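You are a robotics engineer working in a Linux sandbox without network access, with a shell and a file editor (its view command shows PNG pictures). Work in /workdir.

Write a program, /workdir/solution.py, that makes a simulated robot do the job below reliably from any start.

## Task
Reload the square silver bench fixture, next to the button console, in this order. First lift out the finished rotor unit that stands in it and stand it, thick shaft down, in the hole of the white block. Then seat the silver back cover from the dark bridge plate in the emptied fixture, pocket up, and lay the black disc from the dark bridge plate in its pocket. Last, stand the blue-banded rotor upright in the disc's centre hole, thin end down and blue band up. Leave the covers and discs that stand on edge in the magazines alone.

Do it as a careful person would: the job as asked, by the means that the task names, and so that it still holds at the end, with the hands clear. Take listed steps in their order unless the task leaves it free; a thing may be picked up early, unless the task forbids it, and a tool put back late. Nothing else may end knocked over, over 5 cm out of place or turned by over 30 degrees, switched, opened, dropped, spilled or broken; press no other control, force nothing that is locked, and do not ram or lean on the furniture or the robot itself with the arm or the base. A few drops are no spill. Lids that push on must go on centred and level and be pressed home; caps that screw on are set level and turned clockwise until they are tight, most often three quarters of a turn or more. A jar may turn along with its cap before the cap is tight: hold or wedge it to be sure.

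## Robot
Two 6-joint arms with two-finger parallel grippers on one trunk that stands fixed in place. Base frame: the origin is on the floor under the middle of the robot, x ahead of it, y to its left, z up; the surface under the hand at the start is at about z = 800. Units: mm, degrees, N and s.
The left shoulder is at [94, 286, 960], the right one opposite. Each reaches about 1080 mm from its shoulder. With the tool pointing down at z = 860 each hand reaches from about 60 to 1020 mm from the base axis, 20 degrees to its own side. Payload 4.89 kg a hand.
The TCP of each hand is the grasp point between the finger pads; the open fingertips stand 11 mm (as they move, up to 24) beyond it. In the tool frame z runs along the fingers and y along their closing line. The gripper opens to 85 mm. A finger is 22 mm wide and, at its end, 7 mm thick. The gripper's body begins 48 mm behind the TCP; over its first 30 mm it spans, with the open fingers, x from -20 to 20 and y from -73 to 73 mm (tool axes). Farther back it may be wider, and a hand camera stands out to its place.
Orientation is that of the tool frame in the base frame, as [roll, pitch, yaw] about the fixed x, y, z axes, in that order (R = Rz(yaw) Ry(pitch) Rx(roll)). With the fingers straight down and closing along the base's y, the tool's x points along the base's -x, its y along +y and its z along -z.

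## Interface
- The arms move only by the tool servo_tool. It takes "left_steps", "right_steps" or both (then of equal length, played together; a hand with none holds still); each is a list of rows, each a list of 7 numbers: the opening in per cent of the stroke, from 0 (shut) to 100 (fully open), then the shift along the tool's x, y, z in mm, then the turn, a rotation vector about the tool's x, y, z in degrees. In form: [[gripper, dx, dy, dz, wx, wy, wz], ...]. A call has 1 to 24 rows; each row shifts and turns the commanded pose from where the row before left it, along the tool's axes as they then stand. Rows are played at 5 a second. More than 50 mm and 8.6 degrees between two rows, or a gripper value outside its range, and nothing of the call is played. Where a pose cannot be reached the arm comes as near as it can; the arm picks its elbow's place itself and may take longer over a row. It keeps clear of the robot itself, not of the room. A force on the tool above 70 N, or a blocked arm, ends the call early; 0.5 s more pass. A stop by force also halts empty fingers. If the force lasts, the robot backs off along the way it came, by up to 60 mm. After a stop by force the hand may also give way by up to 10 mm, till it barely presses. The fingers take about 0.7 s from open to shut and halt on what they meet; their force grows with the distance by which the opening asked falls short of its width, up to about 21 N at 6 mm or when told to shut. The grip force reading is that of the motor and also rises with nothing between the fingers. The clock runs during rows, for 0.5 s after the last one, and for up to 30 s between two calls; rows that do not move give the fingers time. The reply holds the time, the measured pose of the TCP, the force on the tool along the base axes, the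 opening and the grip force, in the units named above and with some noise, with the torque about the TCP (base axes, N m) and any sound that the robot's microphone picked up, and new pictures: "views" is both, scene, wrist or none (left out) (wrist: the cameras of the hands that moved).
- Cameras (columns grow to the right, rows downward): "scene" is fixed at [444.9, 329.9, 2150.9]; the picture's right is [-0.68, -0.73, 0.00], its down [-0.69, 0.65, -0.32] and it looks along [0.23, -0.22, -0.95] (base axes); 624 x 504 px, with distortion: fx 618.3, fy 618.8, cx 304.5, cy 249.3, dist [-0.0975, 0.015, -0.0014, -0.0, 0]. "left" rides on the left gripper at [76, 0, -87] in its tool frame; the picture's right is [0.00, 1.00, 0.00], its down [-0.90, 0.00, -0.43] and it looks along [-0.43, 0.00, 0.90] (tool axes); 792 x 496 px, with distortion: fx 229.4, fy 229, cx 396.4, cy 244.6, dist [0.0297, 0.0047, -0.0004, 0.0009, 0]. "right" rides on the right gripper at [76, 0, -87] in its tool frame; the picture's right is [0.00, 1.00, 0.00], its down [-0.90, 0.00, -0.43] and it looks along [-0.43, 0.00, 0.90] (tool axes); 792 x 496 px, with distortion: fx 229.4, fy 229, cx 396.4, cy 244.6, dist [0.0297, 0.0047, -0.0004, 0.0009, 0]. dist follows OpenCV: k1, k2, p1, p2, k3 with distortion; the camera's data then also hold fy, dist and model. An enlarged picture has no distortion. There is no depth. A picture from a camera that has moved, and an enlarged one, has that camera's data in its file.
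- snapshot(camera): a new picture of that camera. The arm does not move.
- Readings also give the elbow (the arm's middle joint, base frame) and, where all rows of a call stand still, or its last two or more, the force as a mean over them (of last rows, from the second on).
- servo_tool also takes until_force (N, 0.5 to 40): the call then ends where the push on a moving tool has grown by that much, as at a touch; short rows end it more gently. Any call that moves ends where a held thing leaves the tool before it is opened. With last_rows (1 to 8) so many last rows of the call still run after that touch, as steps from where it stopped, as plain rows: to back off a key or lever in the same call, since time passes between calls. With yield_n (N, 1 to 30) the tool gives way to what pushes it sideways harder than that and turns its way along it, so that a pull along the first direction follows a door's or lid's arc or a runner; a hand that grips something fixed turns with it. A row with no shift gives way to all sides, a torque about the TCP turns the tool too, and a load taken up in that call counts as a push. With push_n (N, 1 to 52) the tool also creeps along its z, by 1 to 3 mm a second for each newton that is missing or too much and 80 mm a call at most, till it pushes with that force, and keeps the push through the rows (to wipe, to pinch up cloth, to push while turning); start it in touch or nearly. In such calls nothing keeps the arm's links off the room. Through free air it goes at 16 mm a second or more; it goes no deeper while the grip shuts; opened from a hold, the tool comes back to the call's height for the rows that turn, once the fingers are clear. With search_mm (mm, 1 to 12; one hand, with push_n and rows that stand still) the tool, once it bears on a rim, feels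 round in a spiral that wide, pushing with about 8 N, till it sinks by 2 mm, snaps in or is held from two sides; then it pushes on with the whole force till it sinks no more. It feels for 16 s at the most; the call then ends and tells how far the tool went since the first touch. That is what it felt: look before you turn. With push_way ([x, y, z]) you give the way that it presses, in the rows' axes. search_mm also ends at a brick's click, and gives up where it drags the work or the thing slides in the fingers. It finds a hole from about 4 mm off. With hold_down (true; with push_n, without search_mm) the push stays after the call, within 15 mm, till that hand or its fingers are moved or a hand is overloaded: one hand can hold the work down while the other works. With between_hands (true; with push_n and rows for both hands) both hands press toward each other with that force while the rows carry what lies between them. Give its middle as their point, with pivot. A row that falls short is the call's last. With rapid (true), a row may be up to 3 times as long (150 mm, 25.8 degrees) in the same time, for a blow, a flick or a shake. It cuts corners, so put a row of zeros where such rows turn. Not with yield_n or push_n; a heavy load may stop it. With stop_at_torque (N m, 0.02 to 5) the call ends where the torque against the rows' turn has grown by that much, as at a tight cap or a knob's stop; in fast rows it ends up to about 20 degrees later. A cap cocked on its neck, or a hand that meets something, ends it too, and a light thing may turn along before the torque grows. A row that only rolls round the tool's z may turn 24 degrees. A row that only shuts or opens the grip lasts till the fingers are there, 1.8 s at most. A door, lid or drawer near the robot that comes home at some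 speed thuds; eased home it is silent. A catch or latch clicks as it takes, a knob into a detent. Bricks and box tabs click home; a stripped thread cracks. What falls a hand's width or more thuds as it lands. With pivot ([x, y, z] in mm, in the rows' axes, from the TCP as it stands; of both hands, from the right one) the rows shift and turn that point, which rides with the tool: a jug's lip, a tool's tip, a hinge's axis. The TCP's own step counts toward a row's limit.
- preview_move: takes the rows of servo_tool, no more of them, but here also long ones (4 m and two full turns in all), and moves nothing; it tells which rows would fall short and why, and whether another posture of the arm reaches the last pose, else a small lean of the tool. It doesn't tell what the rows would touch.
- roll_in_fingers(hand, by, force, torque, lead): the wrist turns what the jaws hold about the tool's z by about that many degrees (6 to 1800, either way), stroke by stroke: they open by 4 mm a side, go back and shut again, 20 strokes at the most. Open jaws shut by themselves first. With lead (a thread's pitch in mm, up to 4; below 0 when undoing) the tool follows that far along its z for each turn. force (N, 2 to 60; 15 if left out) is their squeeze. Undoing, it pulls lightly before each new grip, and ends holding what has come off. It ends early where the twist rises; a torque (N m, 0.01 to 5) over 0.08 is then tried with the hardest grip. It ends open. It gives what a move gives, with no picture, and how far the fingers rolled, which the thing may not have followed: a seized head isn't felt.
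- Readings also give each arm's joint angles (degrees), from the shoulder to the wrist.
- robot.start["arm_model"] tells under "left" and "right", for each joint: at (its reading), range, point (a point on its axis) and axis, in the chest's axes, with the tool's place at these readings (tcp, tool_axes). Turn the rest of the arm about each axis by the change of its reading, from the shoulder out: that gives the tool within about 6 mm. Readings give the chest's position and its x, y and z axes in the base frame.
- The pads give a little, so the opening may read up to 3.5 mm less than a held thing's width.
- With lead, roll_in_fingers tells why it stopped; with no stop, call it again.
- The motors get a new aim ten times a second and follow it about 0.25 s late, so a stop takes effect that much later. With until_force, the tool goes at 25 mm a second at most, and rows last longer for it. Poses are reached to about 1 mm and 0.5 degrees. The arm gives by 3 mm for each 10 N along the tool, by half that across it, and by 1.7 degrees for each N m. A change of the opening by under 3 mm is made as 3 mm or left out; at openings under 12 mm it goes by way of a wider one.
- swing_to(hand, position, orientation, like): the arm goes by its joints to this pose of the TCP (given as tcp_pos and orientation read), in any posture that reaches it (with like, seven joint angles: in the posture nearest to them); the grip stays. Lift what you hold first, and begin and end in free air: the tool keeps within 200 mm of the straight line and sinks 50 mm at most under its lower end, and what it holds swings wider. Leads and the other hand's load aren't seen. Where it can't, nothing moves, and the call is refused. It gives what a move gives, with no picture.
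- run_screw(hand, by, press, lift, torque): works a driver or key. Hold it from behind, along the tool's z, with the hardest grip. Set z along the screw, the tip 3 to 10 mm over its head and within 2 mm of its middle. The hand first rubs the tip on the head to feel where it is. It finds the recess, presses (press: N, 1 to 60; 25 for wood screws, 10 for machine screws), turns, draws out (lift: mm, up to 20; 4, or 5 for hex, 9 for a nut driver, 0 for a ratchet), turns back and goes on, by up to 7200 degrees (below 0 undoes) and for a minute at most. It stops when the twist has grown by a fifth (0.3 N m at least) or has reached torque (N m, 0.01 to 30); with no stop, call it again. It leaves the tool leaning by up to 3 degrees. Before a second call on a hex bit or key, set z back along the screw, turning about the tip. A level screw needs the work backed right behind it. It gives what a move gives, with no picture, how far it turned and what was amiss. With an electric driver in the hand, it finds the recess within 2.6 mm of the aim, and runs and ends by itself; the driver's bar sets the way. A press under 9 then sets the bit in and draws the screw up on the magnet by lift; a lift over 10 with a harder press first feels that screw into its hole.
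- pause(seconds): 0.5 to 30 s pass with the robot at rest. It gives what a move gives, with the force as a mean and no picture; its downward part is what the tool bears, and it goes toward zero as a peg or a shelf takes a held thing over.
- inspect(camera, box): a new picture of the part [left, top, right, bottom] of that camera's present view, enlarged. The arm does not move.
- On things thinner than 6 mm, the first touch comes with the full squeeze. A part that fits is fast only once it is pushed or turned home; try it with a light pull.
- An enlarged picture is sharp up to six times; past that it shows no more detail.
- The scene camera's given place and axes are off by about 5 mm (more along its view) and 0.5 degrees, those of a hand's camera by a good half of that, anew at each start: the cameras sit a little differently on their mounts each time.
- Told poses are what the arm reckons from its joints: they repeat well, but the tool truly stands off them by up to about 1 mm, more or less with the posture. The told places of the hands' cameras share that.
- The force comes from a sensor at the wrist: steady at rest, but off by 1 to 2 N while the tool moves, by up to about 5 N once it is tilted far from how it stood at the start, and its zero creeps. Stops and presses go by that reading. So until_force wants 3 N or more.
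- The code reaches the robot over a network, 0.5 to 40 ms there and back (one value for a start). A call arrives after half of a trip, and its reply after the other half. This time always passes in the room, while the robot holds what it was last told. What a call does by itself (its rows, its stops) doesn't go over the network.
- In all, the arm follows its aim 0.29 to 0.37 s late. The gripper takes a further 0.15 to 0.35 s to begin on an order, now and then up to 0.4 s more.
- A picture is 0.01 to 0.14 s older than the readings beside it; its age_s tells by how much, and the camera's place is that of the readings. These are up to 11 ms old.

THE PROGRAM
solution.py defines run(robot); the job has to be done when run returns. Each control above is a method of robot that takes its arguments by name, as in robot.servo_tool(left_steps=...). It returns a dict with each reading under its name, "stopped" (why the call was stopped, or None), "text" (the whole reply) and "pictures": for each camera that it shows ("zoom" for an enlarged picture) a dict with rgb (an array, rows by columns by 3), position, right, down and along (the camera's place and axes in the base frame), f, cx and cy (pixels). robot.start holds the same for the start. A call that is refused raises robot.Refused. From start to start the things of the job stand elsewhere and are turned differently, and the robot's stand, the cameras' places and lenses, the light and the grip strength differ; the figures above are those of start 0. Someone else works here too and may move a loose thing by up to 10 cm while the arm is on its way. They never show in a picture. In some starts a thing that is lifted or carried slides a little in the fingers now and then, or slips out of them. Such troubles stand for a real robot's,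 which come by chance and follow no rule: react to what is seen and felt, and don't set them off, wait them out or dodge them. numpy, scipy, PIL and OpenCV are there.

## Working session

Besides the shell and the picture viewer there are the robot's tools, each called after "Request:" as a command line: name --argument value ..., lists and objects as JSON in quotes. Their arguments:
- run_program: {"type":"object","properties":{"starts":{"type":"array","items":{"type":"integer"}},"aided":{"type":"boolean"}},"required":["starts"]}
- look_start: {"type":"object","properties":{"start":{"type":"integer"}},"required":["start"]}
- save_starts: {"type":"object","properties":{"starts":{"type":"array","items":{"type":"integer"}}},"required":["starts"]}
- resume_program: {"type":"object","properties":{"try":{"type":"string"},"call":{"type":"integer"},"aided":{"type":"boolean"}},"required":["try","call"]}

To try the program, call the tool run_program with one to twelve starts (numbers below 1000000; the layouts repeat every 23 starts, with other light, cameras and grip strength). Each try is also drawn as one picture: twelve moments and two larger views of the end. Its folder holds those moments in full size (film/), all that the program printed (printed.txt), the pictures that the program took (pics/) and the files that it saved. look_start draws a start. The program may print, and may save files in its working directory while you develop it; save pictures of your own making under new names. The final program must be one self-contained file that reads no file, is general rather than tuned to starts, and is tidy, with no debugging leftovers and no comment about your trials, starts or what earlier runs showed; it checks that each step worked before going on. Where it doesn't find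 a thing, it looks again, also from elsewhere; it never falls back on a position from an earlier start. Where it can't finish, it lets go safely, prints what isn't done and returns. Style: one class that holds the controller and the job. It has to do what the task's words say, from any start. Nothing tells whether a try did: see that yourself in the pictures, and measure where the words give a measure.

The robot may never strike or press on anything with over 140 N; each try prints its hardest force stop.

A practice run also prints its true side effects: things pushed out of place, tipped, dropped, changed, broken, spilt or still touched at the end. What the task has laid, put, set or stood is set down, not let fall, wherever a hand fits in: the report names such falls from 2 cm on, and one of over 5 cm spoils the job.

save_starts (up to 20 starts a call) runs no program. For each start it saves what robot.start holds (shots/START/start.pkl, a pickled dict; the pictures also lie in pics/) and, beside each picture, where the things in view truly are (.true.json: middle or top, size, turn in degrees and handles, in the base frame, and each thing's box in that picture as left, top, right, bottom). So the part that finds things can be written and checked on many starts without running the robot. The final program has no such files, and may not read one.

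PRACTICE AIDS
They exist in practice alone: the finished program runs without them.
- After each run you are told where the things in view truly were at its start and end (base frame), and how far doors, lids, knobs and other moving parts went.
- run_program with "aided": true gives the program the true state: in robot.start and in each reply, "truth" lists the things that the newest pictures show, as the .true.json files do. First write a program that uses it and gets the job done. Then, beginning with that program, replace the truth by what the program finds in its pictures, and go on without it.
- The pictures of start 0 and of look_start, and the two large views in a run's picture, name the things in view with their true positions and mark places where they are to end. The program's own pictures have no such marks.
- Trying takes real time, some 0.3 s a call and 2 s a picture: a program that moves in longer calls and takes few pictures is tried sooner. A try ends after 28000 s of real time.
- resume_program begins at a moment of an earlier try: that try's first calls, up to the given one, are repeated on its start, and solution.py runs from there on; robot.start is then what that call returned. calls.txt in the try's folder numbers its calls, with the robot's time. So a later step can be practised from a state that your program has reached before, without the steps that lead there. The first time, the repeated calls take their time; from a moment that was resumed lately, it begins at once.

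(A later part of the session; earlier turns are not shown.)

```bash
cd /workdir; sed -n 1,420p src.py
```

```text
"""Reload the bench fixture: unit into the white block, then cover, disc and rotor into the fixture.

Things are located by fitting models of their edges to enlarged pictures: roughly from the scene
camera, then exactly from a hand's camera. What a hand holds is measured again before it is set in,
and a step counts only once the thing is seen in its seat.

Poses are 4 x 4 frames in mm. A thing's frame has its origin at the end that finishes lowest, and z
along its axis.
"""
import itertools

import cv2
import numpy as np
from numpy.linalg import inv, norm
from scipy.ndimage import map_coordinates
from scipy.spatial import cKDTree
from scipy.spatial.transform import Rotation

UP = np.array([0., 0., 1.])
FINGERS_DOWN = np.diag([-1., 1., -1., 1.])
SIDE = {'left': 1, 'right': -1}
BENCH, PLATE = 800., 806.


def frame(point=(0, 0, 0), yaw=0., pitch=0., roll=0.):
    pose = np.eye(4)
    pose[:3, :3] = Rotation.from_euler('ZYX', [yaw, pitch, roll], degrees=True).as_matrix()
    pose[:3, 3] = point
    return pose


def tool(point, heading=0., tilt=0., lean=0.):
    """A tool pose whose fingers are tilted from straight down toward the heading."""
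    return frame(point, heading, -tilt, lean) @ FINGERS_DOWN


def tool_angles(pose):
    return Rotation.from_matrix((pose @ FINGERS_DOWN)[:3, :3]).as_euler('ZYX', degrees=True) * [1, -1, 1]


def apply(pose, points):
    return np.asarray(points, float) @ pose[:3, :3].T + pose[:3, 3]


def shifted(pose, shift):
    pose = pose.copy()
    pose[:3, 3] += shift
    return pose


def backed(pose, distance):
    return shifted(pose, -distance * pose[:3, 2])


def turned(pose, point, degrees):
    """The pose after a turn about a point, given as a rotation vector."""
    turn = np.eye(4)
    turn[:3, :3] = Rotation.from_rotvec(degrees, degrees=True).as_matrix()
    return shifted(turn @ shifted(pose, -point), point)


def direction(vector):
    return np.degrees(np.arctan2(vector[1], vector[0]))


def slant(pose):
    return np.degrees(np.arccos(np.clip(pose[2, 2], -1, 1)))


def wrapped(degrees):
    return (degrees + 180) % 360 - 180


def grid(step, *spans):
    """Shifts about zero that fill the (low, high) spans."""
    axes = [step * np.arange(np.ceil(low / step), np.floor(high / step) + 1) for low, high in spans]
    return np.stack(np.meshgrid(*axes), -1).reshape(-1, 3)


def fingertip(gap):
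    """How far the fingertips stand beyond the TCP."""
    return min(23., np.sqrt(57.1 ** 2 - (gap / 2 - 4.9) ** 2) - 33)


# An edge is a list of samples: point, tangent, and whether its left side is known to be the brighter.
def line(start, end, sign=0, step=2.5):
    span = np.subtract(end, start)
    count = max(1, round(norm(span) / step))
    tangent = span / norm(span) * (sign or 1)
    return np.array([[*(start + span * (i + .5) / count), *tangent, abs(sign)] for i in range(count)])


def ring(radius, z, sign=0, x=0, y=0):
    angles = np.linspace(0, 2 * np.pi, int(12 + 1.8 * radius), endpoint=False)
    way = sign or 1
    return np.array([[x + radius * c, y + radius * s, z, -way * s, way * c, 0, abs(sign)]
                     for c, s in zip(np.cos(angles), np.sin(angles))])


def fourfold(*edges):
    edge = np.vstack(edges)
    turns = [frame(yaw=yaw) for yaw in (0, 90, 180, 270)]
    return np.vstack([np.c_[apply(turn, edge[:, :3]), apply(turn, edge[:, 3:6]), edge[:, 6]] for turn in turns])


def octagon(foot, top, a=39.5, b=26.5):
    rims = [line((a, -b, z), (a, b, z)) for z in (foot, top)] + [line((a, b, z), (b, a, z)) for z in (foot, top)]
    return fourfold(*rims, line((a, b, foot), (a, b, top)), line((b, a, foot), (b, a, top)))


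def bearing(z):
    return np.vstack([ring(6.8, z, -1), ring(9.1, z, 1), ring(11.9, z, -1)])


def pads(gap):
    """The edges of both finger pads in the tool frame."""
    end, root, edges = fingertip(gap) - 2.2, fingertip(gap) - 36.35, []
    for side in (-1, 1):
        face, inner, outer = (side * (gap / 2 + depth) for depth in (.3, 1.7, 7.05))
        edges += [line((11.4, inner, end - 1), (11.4, inner, root), side, 1.5),
                  line((11.4, outer, root), (11.4, outer, end - 6), side, 1.5),
                  line((-10.6, face, end - 3), (-10.6, face, root), 0, 1.5)]
        edges += [line((x, inner, z), (x, outer, z), 0, .6) for x, z in ((11.4, end), (11.4, root), (7.25, root))]
    return np.vstack(edges)


def solid(foot, top, radius=1e4, half=(1e4, 1e4), middle=(0, 0), bore=-1e4):
    """What an upright cylinder and an upright box have in common, less a bore."""
    return *middle, *half, radius, bore, foot, top


def hand_solids(gap):
    end = fingertip(gap)
    return ([solid(end - 38, end, half=(11.5, 7.3), middle=(0, side * (gap / 2 + 7))) for side in (-1, 1)]
            + [solid(-100, end - 36, half=(19, 22), middle=(0, side * (gap / 2 + 23))) for side in (-1, 1)]
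            + [solid(-200, -48, half=(20, 45)), solid(-200, -80, 38)])


def hand_spheres(gap):
    """Spheres (x, y, z, radius) that cover the hand and its camera; the first 16 are on the fingers."""
    end, y = fingertip(gap), gap / 2
    fingers = [(11, y, end, 0), (11, y + 7, end, 0), (11, y + 13, end - 5, 0), (11, y + 13, end - 25, 0)]
    links = [(10, y + 24, end - 50, 8), (10, y / 2 + 43, -60, 8), (10, 62, -80, 10)]
    spheres = [(i * a, j * b, z, r) for a, b, z, r in fingers + links for i in (-1, 1) for j in (-1, 1)]
    spheres += [(x, j * 14, z, 4) for x, z in ((75, -117), (102, -105), (92, -84), (64, -95)) for j in (-1, 1)]
    spheres += [(0, 0, -68, 20), (-44, 0, -95, 18), (-44, 0, -112, 18)] + [(0, 0, z, 40) for z in (-125, -160, -200)]
    return np.array(spheres, float)


# The unit's cap spins freely, so 'unit' is the round part alone and 'capped' has the cap's corners too.
UNIT_SOLIDS = [solid(0, 56, 9.4), solid(56, 62, 11), solid(62.2, 123.8, 19.6), solid(128.5, 131.5, 37.3)]
UNIT_EDGES = [ring(9.3, 0), ring(11, 56), ring(19.7, 62), ring(19.8, 93), ring(19.5, 124), ring(37.4, 128.5),
              bearing(152)]
UNIT_BARRELS = [(9.5, 1, 56), (19.8, 63, 123)]
SOLIDS = {
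    'block': [solid(0, 67.1, half=(55, 55), bore=13.4)],
    'fixture': [solid(0, 19.8, half=(56, 56), bore=14)]
               + [solid(20, 27.4, half=(4.8, 20), middle=(x, 0)) for x in (-48, 48)]
               + [solid(20, 27.4, half=(20, 4.8), middle=(0, y)) for y in (-48, 48)],
    'cover': [solid(0, 12.8, 46.5, (39.4, 39.4), bore=6.8), solid(12.8, 21, 46.5, (39.4, 39.4), bore=32),
              solid(21, 23.2, 37.2, bore=32)],
    'disc': [solid(.5, 8.8, 29.7, bore=7.6)],
    'rotor': [solid(0, 2, 4.5), solid(1.8, 24, 6), solid(24, 30, 8.4), solid(30, 36, 12), solid(36.2, 97.8, 19.6),
              solid(98, 104, 10.9), solid(104, 159.7, 9.4)],
    'unit': UNIT_SOLIDS + [solid(131.5, 152, 47)],
    'capped': UNIT_SOLIDS + [solid(131.5, 152, 46.5, (39.4, 39.4))],
    'hub': [],
}
EDGES = {name: np.vstack(edges) for name, edges in {
    'block': [ring(13.4, 67.1, -1),
              fourfold(line((55.3, -55.3, 67.7), (55.3, 55.3, 67.7), 1, 4), line((55.3, -55.3, 0), (55.3, 55.3, 0), 0, 4),
                       line((55.3, 55.3, 0), (55.3, 55.3, 68), 0, 4))],
    'fixture': [ring(14.8, 19.8),
                fourfold(line((56.1, -56, 19.8), (56.1, 56, 19.8)), line((56, -56, .5), (56, 56, .5)),
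                         line((43.2, -18, 27.3), (43.2, 18, 27.3)), line((52.9, -18, 27.8), (52.9, 18, 27.8)),
                         ring(2, 20.3, -1, 48, 48), ring(1.5, 27.6, -1, 48, 0))],
    'cover': [octagon(0, 21), ring(37.3, 24), ring(32, 23.1), bearing(12.8), ring(13.9, 12.8)],
    'disc': [ring(29.8, 8.6, -1), ring(30, .5, -1), ring(9.1, 8.9, 1), ring(7.7, 8.9, -1)],
    'hub': [ring(9.1, 8.9, 1), ring(7.7, 8.9, -1)],
    'rotor': [ring(radius, z) for radius, z in (
        (4.5, 0), (6.1, 1.8), (8.4, 24), (12, 30), (19.3, 36), (19.7, 38.3), (19.8, 67), (19.6, 98), (10.9, 104.2),
        (9.5, 108.4), (9.5, 118.4), (9.4, 159.7))],
    'unit': UNIT_EDGES,
    'capped': UNIT_EDGES + [octagon(131.5, 152.5)],
}.items()}
BARRELS = {'rotor': [(6, 1.5, 24), (19.8, 37, 97), (9.5, 104, 159)], 'disc': [(30, .6, 8.4)],
           'unit': UNIT_BARRELS, 'capped': UNIT_BARRELS}
BLUE_BAND = (0, 0, 113)
SIZE = {'block': (78, 68), 'fixture': (79, 28), 'cover': (48, 24), 'disc': (30, 9), 'rotor': (20, 160),
        'unit': (48, 160)}
LEAST_MATCH = {'block': .5, 'fixture': .35, 'cover': .4, 'disc': .45, 'rotor': .27, 'unit': .3,
               'hub': .62, 'pads': .4}
SHAFTS = ('unit', 'rotor')
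LYING = {'unit': (77, 27), 'rotor': (90, 20)}   # slant, and height of the middle over the surface

# The station in the fixture's frame: console, stop button, rack and tray, and the indexing machine.
FURNITURE = [solid(0, 52, half=(66, 162), middle=(0, -258)), solid(0, 70, half=(24, 24), middle=(10, -380)),
             solid(0, 32, half=(85, 210), middle=(5, -660)), solid(0, 500, half=(320, 330), middle=(800, 650)),
             solid(0, 500, half=(320, 300), middle=(640, 720))]
PLATE_EDGE, CLEAR_STRIP = 250, 160
WORK_AREA = (-200, 560), (-560, 400)

# Each step: what centres the thing; its foot's height in that; the depth of the way in; from how far over
# the seat it may be let go; the push that ends the way in; its width; and the opening to take it with.
STEPS = {
    'unit': dict(base='block', seat=6, depth=62, slack=14, push=10, width=39.5, opening=64),
    'cover': dict(base='fixture', seat=20, depth=8, slack=5, push=6, width=80, opening=85),
    'disc': dict(base='cover', seat=13, depth=11, slack=15, push=4, width=60, opening=76),
    'rotor': dict(base='cover', seat=-2, depth=26, slack=8, push=12, width=39.5, opening=55),
}
UNDER = {'unit': ['block'], 'cover': ['fixture'], 'disc': ['cover', 'fixture'], 'rotor': ['disc', 'cover', 'fixture']}


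class FixtureReloader:
    """A RuntimeError ends one attempt at a step; a LookupError ends the job."""

    def __init__(self, robot):
        self.robot = robot
        self.reading = robot.start
        self.lens = robot.start['pictures']
        self.shoulder = {hand: np.add(robot.start['chest position'], robot.start['arm_model'][hand]['point'][0])
                         for hand in SIDE}
        self.mount = {}
        for camera, view in self.lens.items():
            pose = np.vstack([np.c_[view['right'], view['down'], view['along'], view['position']], [0, 0, 0, 1]])
            self.mount[camera] = inv(self.tcp(camera)) @ pose if camera in SIDE else pose
        self.opening = {hand: 85. for hand in SIDE}
        self.at = {}        # where the things that no hand holds were last seen
        self.held = None    # hand, name, and the thing's pose in the tool frame
        self.pictures = {}  # those taken since the last move

    # The job

    def run(self):
        left = list(STEPS)
        try:
            self.get_ready()
            while left:
                self.bring(left[0])
                left.pop(0)
            left = ['unit']
            self.bring('unit')
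            print('Done: the unit stands in the block; cover, disc and rotor are in the fixture.')
        except (LookupError, RuntimeError, self.robot.Refused) as trouble:
            print(f'Not done ({trouble}): ' + ', '.join(f'{name} into {UNDER[name][0]}' for name in left))
        self.finish()

    def get_ready(self):
        for hand in SIDE:
            self.park(hand)
            self.calibrate(hand)
        seen_from_above = self.find('unit')
        self.at['fixture'] = frame([*self.at['unit'][:2, 3], BENCH])
        self.survey('fixture')
        error = (self.at['fixture'] - self.at['unit'])[:3, 3] + 4 * UP
        if seen_from_above:
            self.mount['scene'] = shifted(self.mount['scene'], error)
        self.at['unit'] = shifted(self.at['unit'], error)
        for name in ('block', 'rotor', 'cover', 'disc'):
            self.find(name)

    def bring(self, name):
        """Works on one step until the thing is seen in its seat."""
        base, below = STEPS[name]['base'], UNDER[name][0]
        troubled = False
        for _ in range(12):
            try:
                if troubled:
                    self.set_aside()
                    self.review(name)
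                elif base not in STEPS and not self.seated(name):
                    self.survey(base)
                hand = self.survey(name)
                if self.in_base(name):
                    self.look(hand, base)
                    if base in STEPS and not self.seated(base):
                        self.bring(base)
                        continue
                    if self.seated(name):
                        self.at[name] = self.seat(name) if name in SHAFTS else self.at[name]
                        return
                elif troubled:
                    (self.bring if below in STEPS else self.survey)(below)
                troubled = False
                self.move(name)
            except (RuntimeError, self.robot.Refused) as trouble:
                print(f'{name}: {trouble}; trying again')
                troubled = True
        raise LookupError(f'the {name} would not go in')

    def move(self, name):
        """Takes the thing to its seat or, where no grip allows that, to where it can be taken anew."""
        plan = self.plan(name, self.at[name], self.seats(name), True)
        if plan:
            self.pick(name, *plan[1:])
            self.insert()
        elif name == 'disc' and self.in_base(name):
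            self.centre_disc()
        else:
            rests = self.rests(name)
            plan = self.plan(name, self.at[name], rests, False)
            if plan:
                self.pick(name, *plan[1:])
                self.lay_down(rests)
            else:
                self.drag(name)

    def review(self, name):
        """Looks again for the loose things that may have been moved, other than the one in work."""
        for other in ('block', 'rotor', 'cover', 'disc'):
            if other != name and not self.seated(other):
                self.find(other)

    def finish(self):
        for action in (self.set_aside, self.put_down_here, lambda: self.park('left'), lambda: self.park('right')):
            try:
                action()
            except (LookupError, RuntimeError, self.robot.Refused) as trouble:
                print(f'While clearing the hands: {trouble}')

    def seat(self, name):
        base = self.at[STEPS[name]['base']]
        return frame(base[:3, 3] + STEPS[name]['seat'] * UP, direction(base[:, 0]))

    def in_base(self, name):
        return name in STEPS and norm(self.at[name][:2, 3] - self.seat(name)[:2, 3]) < 25

    def seated(self, name):
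        if not self.in_base(name):
            return False
        error = self.at[name][:3, 3] - self.seat(name)[:3, 3]
        aside, high, tilt = {'unit': (18, 6, 10), 'cover': (5, 3, 3), 'disc': (4, 3, 3), 'rotor': (7, 4, 7)}[name]
        return norm(error[:2]) < aside and abs(error[2]) < high and slant(self.at[name]) < tilt

    # Taking and setting down

    def pick(self, name, hand, grip):
        step = STEPS[name]
        standoff = self.standoff(name, self.at[name])
        expected = self.at[name] @ grip
        self.opening[hand] = step['opening']
        self.travel(hand, backed(expected, standoff))
        if not self.look(hand, name, exact=True):
            raise RuntimeError('it has been moved')
        pose = self.at[name] @ grip
        self.settle(hand, backed(pose, standoff))
        if not self.follow(hand, pose, 5, until_force=8):
            self.settle(hand, pose)
        elif norm(self.tcp(hand)[:3, 3] - pose[:3, 3]) > 8:
            self.follow(hand, backed(pose, standoff), 10)
            raise RuntimeError('the fingers met something')
        self.fingers(hand, 0)
        self.held = hand, name, inv(self.tcp(hand)) @ self.at.pop(name)
        planned = self.middle(name, self.held_pose())
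        if (abs(self.gap(hand) - step['width']) > 5 or not self.check_hold()
                or norm(self.middle(name, self.held_pose()) - planned) > 10):
            self.release()
            raise RuntimeError('the grip missed')
        lifts = [self.within_reach(hand, shifted(self.tcp(hand), rise * UP)) for rise in range(25, 135, 10)]
        rooms = [self.room(hand, lift, self.obstacles(), self.gap(hand), self.held) for lift in lifts]
        free = (lift for lift, room, above in zip(lifts, rooms, rooms[1:]) if room > (8 if above < room + 2 else 22))
        self.go(hand, next(free, lifts[-1]), 8)

    def insert(self):
        hand, name, _ = self.held
        step = STEPS[name]
        base, high, low = step['base'], step['depth'] + 35, step['depth'] + 7
        if name == 'unit':
            self.leave_console()
        for nudge in (0, 0, 1.5, -1.5, 0, 3, -3):
            self.travel(hand, self.tool_for(self.landing(self.seats(name), True), high))
            if not self.check_hold():
                raise RuntimeError('it cannot be made out in the hand')
            if not self.look(hand, base) and base == 'block':
                self.leave_console(always=True)
                self.find(base)
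                continue
            goal = self.landing(self.seats(name), True)
            self.travel(hand, self.tool_for(goal, high))
            self.follow(hand, self.tool_for(goal, low), 5, until_force=8)
            if self.check_hold() and self.line_up(goal, low, nudge):
                self.check_hold()
                if self.held_pose()[2, 3] - self.seat(name)[2, 3] < step['slack']:
                    self.release()
                    self.at[name] = goal
                    return
            self.go(hand, shifted(self.tcp(hand), (goal[2, 3] + high - self.held_pose()[2, 3]) * UP), 8)
        raise RuntimeError('it does not go in')

    def line_up(self, goal, low, nudge):
        """Centres the held thing just over its seat and lowers it until it bears; False if the seat is off."""
        hand, name, _ = self.held
        step = STEPS[name]
        before = self.seat(name)
        if not self.look(hand, step['base'], exact=True) and step['base'] == 'block':
            return False
        ahead = frame(yaw=tool_angles(self.tcp(hand))[0])[:3, 0]
        goal = shifted(self.seat(name) @ inv(before) @ goal, nudge * ahead)
        over = self.tool_for(goal, low)
        if norm(self.held_pose()[:3, 3] - goal[:3, 3] - low * UP) > 8:
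            return False
        self.settle(hand, over)
        if not self.follow(hand, self.tool_for(goal, step['slack'] + 2), 3, until_force=step['push']):
            self.follow(hand, self.tool_for(goal, -7), 1.5, until_force=step['push'])
        return True

    def centre_disc(self):
        """Pushes a disc that has caught on the cover's rim toward the middle, so that it sinks into the pocket."""
        disc, obstacles = self.at['disc'], self.obstacles(['disc'] + UNDER['disc'])
        over = apply(self.at['cover'], (0, 0, SIZE['cover'][1] + 1.5 + fingertip(61)))
        poses = [tool(over, direction(disc[:, 2]) + turn) for turn in (-90, 90)]
        options = [(self.strain(hand, [pose], obstacles, 85), hand, pose) for hand in SIDE for pose in poses]
        _, hand, pose = min(options, key=lambda option: 1e3 if option[0] is None else option[0])
        start = shifted(pose, (disc[:3, 3] - over) * [1, 1, 0])
        self.opening[hand] = 85
        self.travel(hand, backed(start, 55))
        self.follow(hand, start, 4, until_force=5)
        self.fingers(hand, 61)
        self.follow(hand, pose, 2, until_force=8)
        self.fingers(hand, 85)
```

```bash
cd /workdir; sed -n 420,800p src.py
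```

```text
        self.fingers(hand, 85)
        self.go(hand, backed(pose, 55), 10)
        self.at['disc'] = self.seat('disc')

    def drag(self, name):
        """Pinches a thing by a shaft or wall and draws it over the surface, out of a place where no grip is to be had."""
        pose, others, everything = self.at[name], self.obstacles([name]), self.obstacles()
        body, middle = self.spheres(name, pose), self.middle(name, pose)
        shifts = []
        for heading, length in itertools.product(range(0, 360, 20), (50, 90, 130)):
            shift = length * frame(yaw=heading)[:3, 0]
            rooms = [self.distance(body + [*(shift * part), 0], others) for part in np.linspace(0, 1, 9)]
            end = middle + shift
            if min(rooms) > min(rooms[0], 10) - 3 and self.surface(end) <= self.surface(middle):
                free = min(self.distance(np.array([[*end, 0]]), others), 100)
                shifts.append((length / 10 - free + max(0, apply(inv(self.station()), end)[0] - 350), shift))
        takings = [(self.strain(hand, [pose @ grip, backed(pose @ grip, 55)], everything, 32), hand, pose @ grip)
                   for grip in self.pinches(name, pose) for hand in SIDE]
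        takings = sorted((taking for taking in takings if taking[0] is not None), key=lambda taking: taking[0])
        for (_, shift), (_, hand, start) in itertools.product(sorted(shifts, key=lambda option: option[0]), takings[:30]):
            way = [shifted(start, shift * part) for part in (.25, .5, .75, 1)]
            if self.strain(hand, way + [backed(way[-1], 55)], others, 32, False) is not None:
                self.opening[hand] = 32
                self.travel(hand, backed(start, 55))
                if not self.follow(hand, start, 4, until_force=8):
                    self.fingers(hand, 0)
                    self.follow(hand, way[-1], 4, until_force=20)
                    self.at[name] = self.tcp(hand) @ inv(start) @ pose
                    self.fingers(hand, 32)
                self.go(hand, backed(self.tcp(hand), 55), 10)
                return
        raise RuntimeError('no hand can get at it')

    def leave_console(self, always=False):
        """Carries the held thing out in front of the fixture, so that its way leads over no button."""
        hand, name, _ = self.held
        here = self.held_pose()[:3, 3]
        front = shifted(self.tcp(hand), (apply(self.station(), (200, 0, 0)) - here) * [1, 1, 0])
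        if (always or apply(inv(self.station()), here)[0] < 60) and self.arm(hand, front) is not None:
            self.travel(hand, front)

    def lay_down(self, rests):
        hand = self.held[0]
        self.travel(hand, self.tool_for(self.landing(rests, False), 40))
        self.check_hold()
        goal = self.landing(rests, False)
        self.travel(hand, self.tool_for(goal, 30))
        if not self.follow(hand, self.tool_for(goal, 12), 4, until_force=6):
            self.follow(hand, self.tool_for(goal, -15), 1.5, until_force=6)
        self.release()

    def set_aside(self):
        if self.held:
            self.lay_down(self.rests(self.held[1]))

    def put_down_here(self):
        if self.held:
            hand = self.held[0]
            self.follow(hand, shifted(self.tcp(hand), (BENCH - self.tcp(hand)[2, 3]) * UP), 3, until_force=8)
            self.release()

    def release(self):
        hand, name, _ = self.held
        self.at[name], self.held = self.held_pose(), None
        self.fingers(hand, STEPS[name]['opening'])
        self.follow(hand, self.within_reach(hand, backed(self.tcp(hand), self.standoff(name, self.at[name]))), 10)

    def held_pose(self):
        return self.tcp(self.held[0]) @ self.held[2]

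    def tool_for(self, goal, height):
        """The tool pose that has the held thing so high over the goal."""
        return shifted(goal @ inv(self.held[2]), height * UP)

    @staticmethod
    def standoff(name, pose):
        return 90 if name in SHAFTS and slant(pose) < 45 else 55

    # Planning

    def seats(self, name):
        return [(0, self.seat(name) @ frame(yaw=yaw)) for yaw in range(0, 360, 90 if name == 'cover' else 15)]

    def rests(self, name):
        """Free places on the bench from which the thing can be taken to its seat, with their costs."""
        tilt, height = LYING.get(name, (0, SIZE[name][1] / 2))
        obstacles, rests = self.obstacles([name]), []
        for y, yaw in itertools.product((20, 100, 180), range(0, 360, 45)):
            pose = self.station() @ frame((CLEAR_STRIP, y, height), yaw, tilt) @ frame((0, 0, -SIZE[name][1] / 2))
            spheres = self.spheres(name, pose)
            if self.distance(spheres, obstacles) > 15:
                plan = self.plan(name, pose, self.seats(name), True, 1)
                rests.append((plan[0] if plan else 200, pose))
        return rests

    def grips(self, name, pose, seating):
        """Yields a cost and a tool pose in the thing's frame for each way to hold it."""
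        if name in SHAFTS:
            best_angle, best_height, angles = (65, 83, (65, 70)) if name == 'unit' else (55, 74, (45, 55, 65))
            heights, flips = (best_height,), (0,)
            if not seating:
                best_angle, angles, flips = 90, range(min(angles) + 10, 142, 8), (0, 180)
                heights = (best_height, best_height - 12, best_height + 10) + ((50,) if name == 'rotor' else ())
            down = direction(-pose[2, :2])
            leans = range(-180, 180, 15) if slant(pose) < 45 else (0, -12, 12, -24, 24, -36, 36)
            for angle, height, lean, flip, back in itertools.product(angles, heights, leans, flips, (9, 15)):
                cost = abs(angle - best_angle) / 2 + abs(height - best_height) + back - 9 + flip / 30
                grip = frame(yaw=down + lean) @ tool((0, 0, height), 0, angle) @ frame((0, 0, -back), flip)
                yield cost + (abs(lean) / 2 if slant(pose) >= 45 else 0), grip
            return
        low, lead, turn = (10, 11, 90) if name == 'cover' else (1.8, 8, 15)
        reach = fingertip(STEPS[name]['width'] - 1)
        for tilt, yaw in itertools.product(range(0, 57, 4), range(0, 360, turn)):
            c, s = np.cos(np.radians(tilt)), np.sin(np.radians(tilt))
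            point = lead * c * min(1, tilt / 40) - reach * s, 0, low + reach * c + 11 * s
            yield tilt / 2, frame(yaw=yaw) @ tool(point, 0, tilt)

    @staticmethod
    def pinches(name, pose):
        """Tool poses in the thing's frame that take a lying shaft near its end, or the cover by its wall."""
        if name in SHAFTS:
            heights = (8, 16, 130, 150) if name == 'rotor' else (15, 35)
            return [frame(yaw=direction(-pose[2, :2]) + lean) @ tool((0, 0, height), 0, angle) @ frame((0, 0, -15), flip)
                    for height in heights for angle in range(30, 151, 15) for lean in range(-60, 61, 15)
                    for flip in (0, 180)]
        return [frame(yaw=yaw) @ backed(tool((0, y, 16.5 + tilt / 5), 0, tilt), 23)
                for yaw in range(0, 360, 90) for y in (-36, 36) for tilt in range(0, 41, 10) if name == 'cover']

    def plan(self, name, pose, goals, seating, enough=40):
        """The cost, hand and grip that best take the thing from its pose to one of the goals, or None."""
        step = STEPS[name]
        inside = norm(pose[:2, 3] - self.seat(name)[:2, 3]) < 70
        obstacles, everything = self.obstacles([name] + UNDER[name] * int(inside)), self.obstacles([name])
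        standoff = self.standoff(name, pose)
        plans, landings = [], {}
        for cost, grip in sorted(self.grips(name, pose, seating), key=lambda option: option[0]):
            if plans and (len(plans) >= enough or cost > min(plan[0] for plan in plans)):
                break
            taking, hold = pose @ grip, self.aligned(name, inv(grip))
            for hand in SIDE:
                way = [backed(taking, standoff * part) for part in (0, .5, 1)] + [shifted(taking, 20 * UP)]
                strain = self.strain(hand, way, obstacles, step['opening'])
                gaps = step['opening'], step['width']
                if strain is None or min(self.room(hand, taking, everything, gap) for gap in gaps) < 0:
                    continue
                key = hand, (hold.round(2) + 0.).tobytes()
                if key not in landings:
                    landings[key] = self.best_goal((hand, name, hold), goals, seating)
                if landings[key]:
                    plans.append((cost + strain + landings[key][0], hand, grip))
        return min(plans, key=lambda plan: plan[0], default=None)

    def best_goal(self, held, goals, seating, heading=None):
        hand, name, hold = held
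        step = STEPS[name]
        obstacles = self.obstacles([name] + UNDER[name] * seating)
        options = []
        for cost, goal in goals:
            pose = goal @ inv(hold)
            way = [pose, shifted(pose, (step['depth'] * seating + 40) * UP), backed(pose, self.standoff(name, goal))]
            strain = self.strain(hand, way, obstacles, step['opening'], seating)
            if strain is not None:
                swing = 0 if heading is None else abs(wrapped(tool_angles(pose)[0] - heading)) / 8
                options.append((cost + strain + swing, goal))
        return min(options, key=lambda option: option[0], default=None)

    def landing(self, goals, seating):
        best = self.best_goal(self.held, goals, seating, tool_angles(self.tcp(self.held[0]))[0])
        if not best:
            raise RuntimeError('the arm cannot set it down as it is held')
        return best[1]

    def strain(self, hand, way, obstacles, gap, floor=True):
        """A cost for how tight and awkward these tool poses are; None if one cannot be had."""
        room = 1e3
        for pose in way:
            room = min(room, self.room(hand, pose, obstacles, gap, finger_floor=floor))
            if room < 3:
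                return None
        stretched = any(self.arm(hand, pose, 28) is None for pose in way)
        twist = abs(wrapped(tool_angles(way[0])[0] - direction(way[0][:3, 3] - self.shoulder[hand])))
        return 1.5 * max(0, 25 - room) + 6 * stretched + twist / 15

    @staticmethod
    def aligned(name, hold):
        """Spins a thing about its axis, as far as its shape allows, to have its y along the closing line."""
        spin = direction(hold[1, :2]) - 90
        if name in SHAFTS and (hold[2, :2] @ frame(yaw=spin)[:2, 0]) < 0:
            spin += 180
        return hold @ frame(yaw=90 * round(spin / 90) if name == 'cover' else spin)

    # Keeping clear

    def station(self):
        """The fixture's frame or, before it is found, the middle of the bench ahead of the robot."""
        return self.at.get('fixture', frame((600, 100, BENCH)))

    def surface(self, points):
        return np.where(points[..., 0] > self.station()[0, 3] + PLATE_EDGE - 5, PLATE, BENCH)

    def obstacles(self, skip=()):
        groups = [(SOLIDS[name], pose) for name, pose in self.at.items() if name not in skip]
        groups.append((FURNITURE, self.station()))
        return (np.array([part for parts, _ in groups for part in parts], float),
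                np.array([inv(pose)[:3] for parts, pose in groups for _ in parts]))

    @staticmethod
    def distance(spheres, obstacles):
        parts, into = obstacles
        x, y, z = np.moveaxis(into[:, :, :3] @ spheres[:, :3].T + into[:, :, 3:], 1, 0)
        mx, my, hx, hy, radius, bore, foot, top = parts.T[..., None]
        aside = np.max([abs(x - mx) - hx, abs(y - my) - hy, np.hypot(x, y) - radius, bore - np.hypot(x, y)], 0)
        above = np.maximum(foot - z, z - top)
        outside = np.hypot(np.maximum(aside, 0), np.maximum(above, 0))
        return (outside + np.minimum(np.maximum(aside, above), 0) - spheres[:, 3]).min()

    @staticmethod
    def spheres(name, pose):
        """Points round the rims of a thing, as spheres of no size."""
        angles = np.arange(12) * np.pi / 6
        points = [np.c_[radius * np.cos(angles), radius * np.sin(angles), np.full(12, z)]
                  for *_, radius, _, foot, top in SOLIDS[name] for z in (foot, top)]
        return np.c_[apply(pose, np.vstack(points)), np.zeros(12 * len(points))]

    def arm(self, hand, pose, least_bend=12):
        """Spheres round the wrist and forearm for a tool pose; None if it is out of the arm's easy range."""
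        along, side = pose[:3, 2], SIDE[hand]
        wrist = pose[:3, 3] - 242 * along
        reach = wrist - self.shoulder[hand]
        if norm(reach[:2]) < 250:
            return None
        swing = np.arctan2(reach[1], reach[0]) + side * np.arcsin(134 / norm(reach[:2]))
        out, across = np.array([[np.cos(swing), np.sin(swing), 0], [-np.sin(swing), np.cos(swing), 0]])
        if abs(along @ across) > .93:
            return None
        link = np.cross(along, across) / np.sqrt(1 - (along @ across) ** 2)
        r, z = (reach - 100 * link) @ out, (reach - 100 * link)[2]
        bend = np.arccos(np.clip((r * r + z * z - 425 ** 2 - 392 ** 2) / (2 * 425 * 392), -1, 1))
        if not least_bend < np.degrees(bend) < 150 or np.cross(link, along) @ pose[:3, 1] < -.94:
            return None
        lift = np.arctan2(r, z) - np.arctan2(392 * np.sin(bend), 425 + 392 * np.cos(bend))
        elbow = self.shoulder[hand] + 425 * (np.sin(lift) * out + np.cos(lift) * UP)
        second = wrist - 100 * link
        first = second + 127 * side * across
        middles = [wrist, wrist - 25 * along, second, second - 22 * link, (first + second) / 2, first,
                   first + 25 * side * across, .8 * first + .2 * elbow, .6 * first + .4 * elbow]
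        return np.c_[middles, np.full(len(middles), 46)]

    def room(self, hand, pose, obstacles, gap, held=None, least_bend=12, finger_floor=True):
        """The clearance of arm, hand and load at a tool pose. The fingertips need only stay off the surface."""
        links = self.arm(hand, pose, least_bend)
        if links is None:
            return -1e3
        spheres = hand_spheres(gap)
        spheres[:, :3] = apply(pose, spheres[:, :3])
        spheres = np.vstack([spheres, links] + ([self.spheres(held[1], pose @ held[2])] if held else []))
        height = spheres[:, 2] - spheres[:, 3] - self.surface(spheres)
        if finger_floor and height[:16].min() < -1.5:
            return -1.
        return min(self.distance(spheres, obstacles), height[16:].min())

    def drawn_in(self, hand, pose, distance):
        inward = (self.shoulder[hand] - pose[:3, 3]) * [1, 1, 0]
        return shifted(pose, inward * distance / norm(inward))

    def within_reach(self, hand, pose):
        """The pose, drawn toward the shoulder if the arm falls short of it."""
        nearer = (self.drawn_in(hand, pose, distance) for distance in range(0, 200, 5))
        return next((near for near in nearer if self.arm(hand, near, 9) is not None), pose)

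    # Moving

    def tcp(self, hand):
        roll, pitch, yaw = self.reading[hand + '_orientation']
        return frame(self.reading[hand + '_tcp_pos'], yaw, pitch, roll)

    def gap(self, hand):
        return self.reading[hand + '_finger_gap']

    def servo(self, hand, rows, **options):
        """Plays the rows and tells whether they were stopped. Raises if the held thing is lost."""
        self.pictures = {}
        for first in range(0, len(rows), 24):
            self.reading = self.robot.servo_tool(**{hand + '_steps': rows[first:first + 24]}, **options)
            stopped = self.reading['stopped'] or ''
            if self.held and self.held[0] == hand and ('left the tool' in stopped or self.gap(hand) < 4):
                self.reading = self.robot.pause(seconds=2)
                if self.gap(hand) < STEPS[self.held[1]]['width'] - 5:
                    self.release()
                    raise RuntimeError('it slipped out of the fingers')
            if stopped:
                return True
        return False

    def fingers(self, hand, opening):
        self.opening[hand] = opening
        for count in (1, 2):
            self.servo(hand, [[opening / .85, 0, 0, 0, 0, 0, 0]] * count)

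    def between(self, hand, start, end, step, turn):
        """Poses from start to end, with the hand rolling the way that keeps its last joint in range."""
        angles = []
        for pose in (start, end):
            ahead = direction(pose[:3, 3] - self.shoulder[hand]) + 12 * SIDE[hand]
            heading, tilt, lean = tool_angles(pose)
            angles.append(np.array([ahead + wrapped(heading - ahead), tilt, lean]))
        shift, change = end[:3, 3] - start[:3, 3], angles[1] - angles[0]
        count = int(max(norm(shift) / step, np.hypot(abs(change[0]) + abs(change[2]), change[1]) / turn)) + 1
        return [tool(start[:3, 3] + shift * i / count, *(angles[0] + change * i / count)) for i in range(1, count + 1)]

    def follow(self, hand, goal, step, **options):
        """Goes straight to a pose at so many mm a row, and tells whether something stopped it."""
        poses = [self.tcp(hand)] + self.between(hand, self.tcp(hand), goal, step, 6 if self.held else 8)
        moves = [inv(a) @ b for a, b in zip(poses, poses[1:])]
        rows = [[self.opening[hand] / .85, *move[:3, 3].tolist(),
                 *Rotation.from_matrix(move[:3, :3]).as_rotvec(degrees=True).tolist()] for move in moves]
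        return self.servo(hand, rows, **options)

    def go(self, hand, goal, step):
        if self.follow(hand, goal, step):
            raise RuntimeError('the arm was stopped on its way')

    def settle(self, hand, goal):
        for _ in range(2):
            error = inv(self.tcp(hand)) @ goal
            if norm(error[:3, 3]) > .5 or Rotation.from_matrix(error[:3, :3]).magnitude() > .005:
                self.go(hand, goal, 8)

    def travel(self, hand, goal):
        """Goes to a pose clear of all that is known: straight if it can, else round or over."""
        held = self.held if self.held and self.held[0] == hand else None
        obstacles, start = self.obstacles(), self.tcp(hand)
        gap = self.gap(hand) if held else self.opening[hand]

        def room(pose):
            return self.room(hand, pose, obstacles, gap, held, 3, False)

        def clear(least, *poses):
            return all(room(pose) > least - 1.5 for a, b in zip(poses, poses[1:])
                       for pose in self.between(hand, a, b, 20, 7))

        def ways():
            if clear(least, start, goal):
                yield [goal]
            for length, turn in itertools.product((50, 110), (30, -30, 60, -60, 90, -90)) if held else []:
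                aside = shifted(start, length * frame(yaw=direction((goal - start)[:, 3]) + turn)[:3, 0])
                if clear(least, start, aside) and clear(max(least, min(at_goal, 20)), aside, goal):
                    yield [aside, goal]
            for rise, inward in itertools.product((0, 25, 50, 80, 120, 170, 230), (0, 120, 240)):
                height = max(start[2, 3], goal[2, 3]) + rise
                a, b = (self.within_reach(hand, shifted(pose, (height - pose[2, 3]) * UP)) for pose in (start, goal))
                over = [a, self.drawn_in(hand, a, inward), self.drawn_in(hand, b, inward), b] if inward else [a, b]
                if clear(min(at_start, 10), start, a) and clear(min(at_goal, 10), b, goal) and clear(wanted, *over):
                    yield over + [goal]

        wanted = 28
        at_start, at_goal = np.clip([room(start), room(goal)], -20, wanted)
        least = max(8, min(at_start, at_goal))
        way = next(ways(), None)
        if not way:
            raise RuntimeError('there is no clear way')
        for other in SIDE:
            if other != hand and not np.allclose(goal, self.parked(hand)):
                self.park(other)
        for pose in way:
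            if norm(pose - self.tcp(hand)) > 1 or pose is goal:
                self.go(hand, pose, 30 if held else 45)
        self.settle(hand, goal)

    @staticmethod
    def parked(hand):
        return tool((430, 470 * SIDE[hand], 1090))

    def park(self, hand):
        if not (self.held and self.held[0] == hand) and norm(self.tcp(hand)[:3, 3] - self.parked(hand)[:3, 3]) > 20:
            self.travel(hand, self.parked(hand))

    # Finding things

    @staticmethod
    def middle(name, pose):
```

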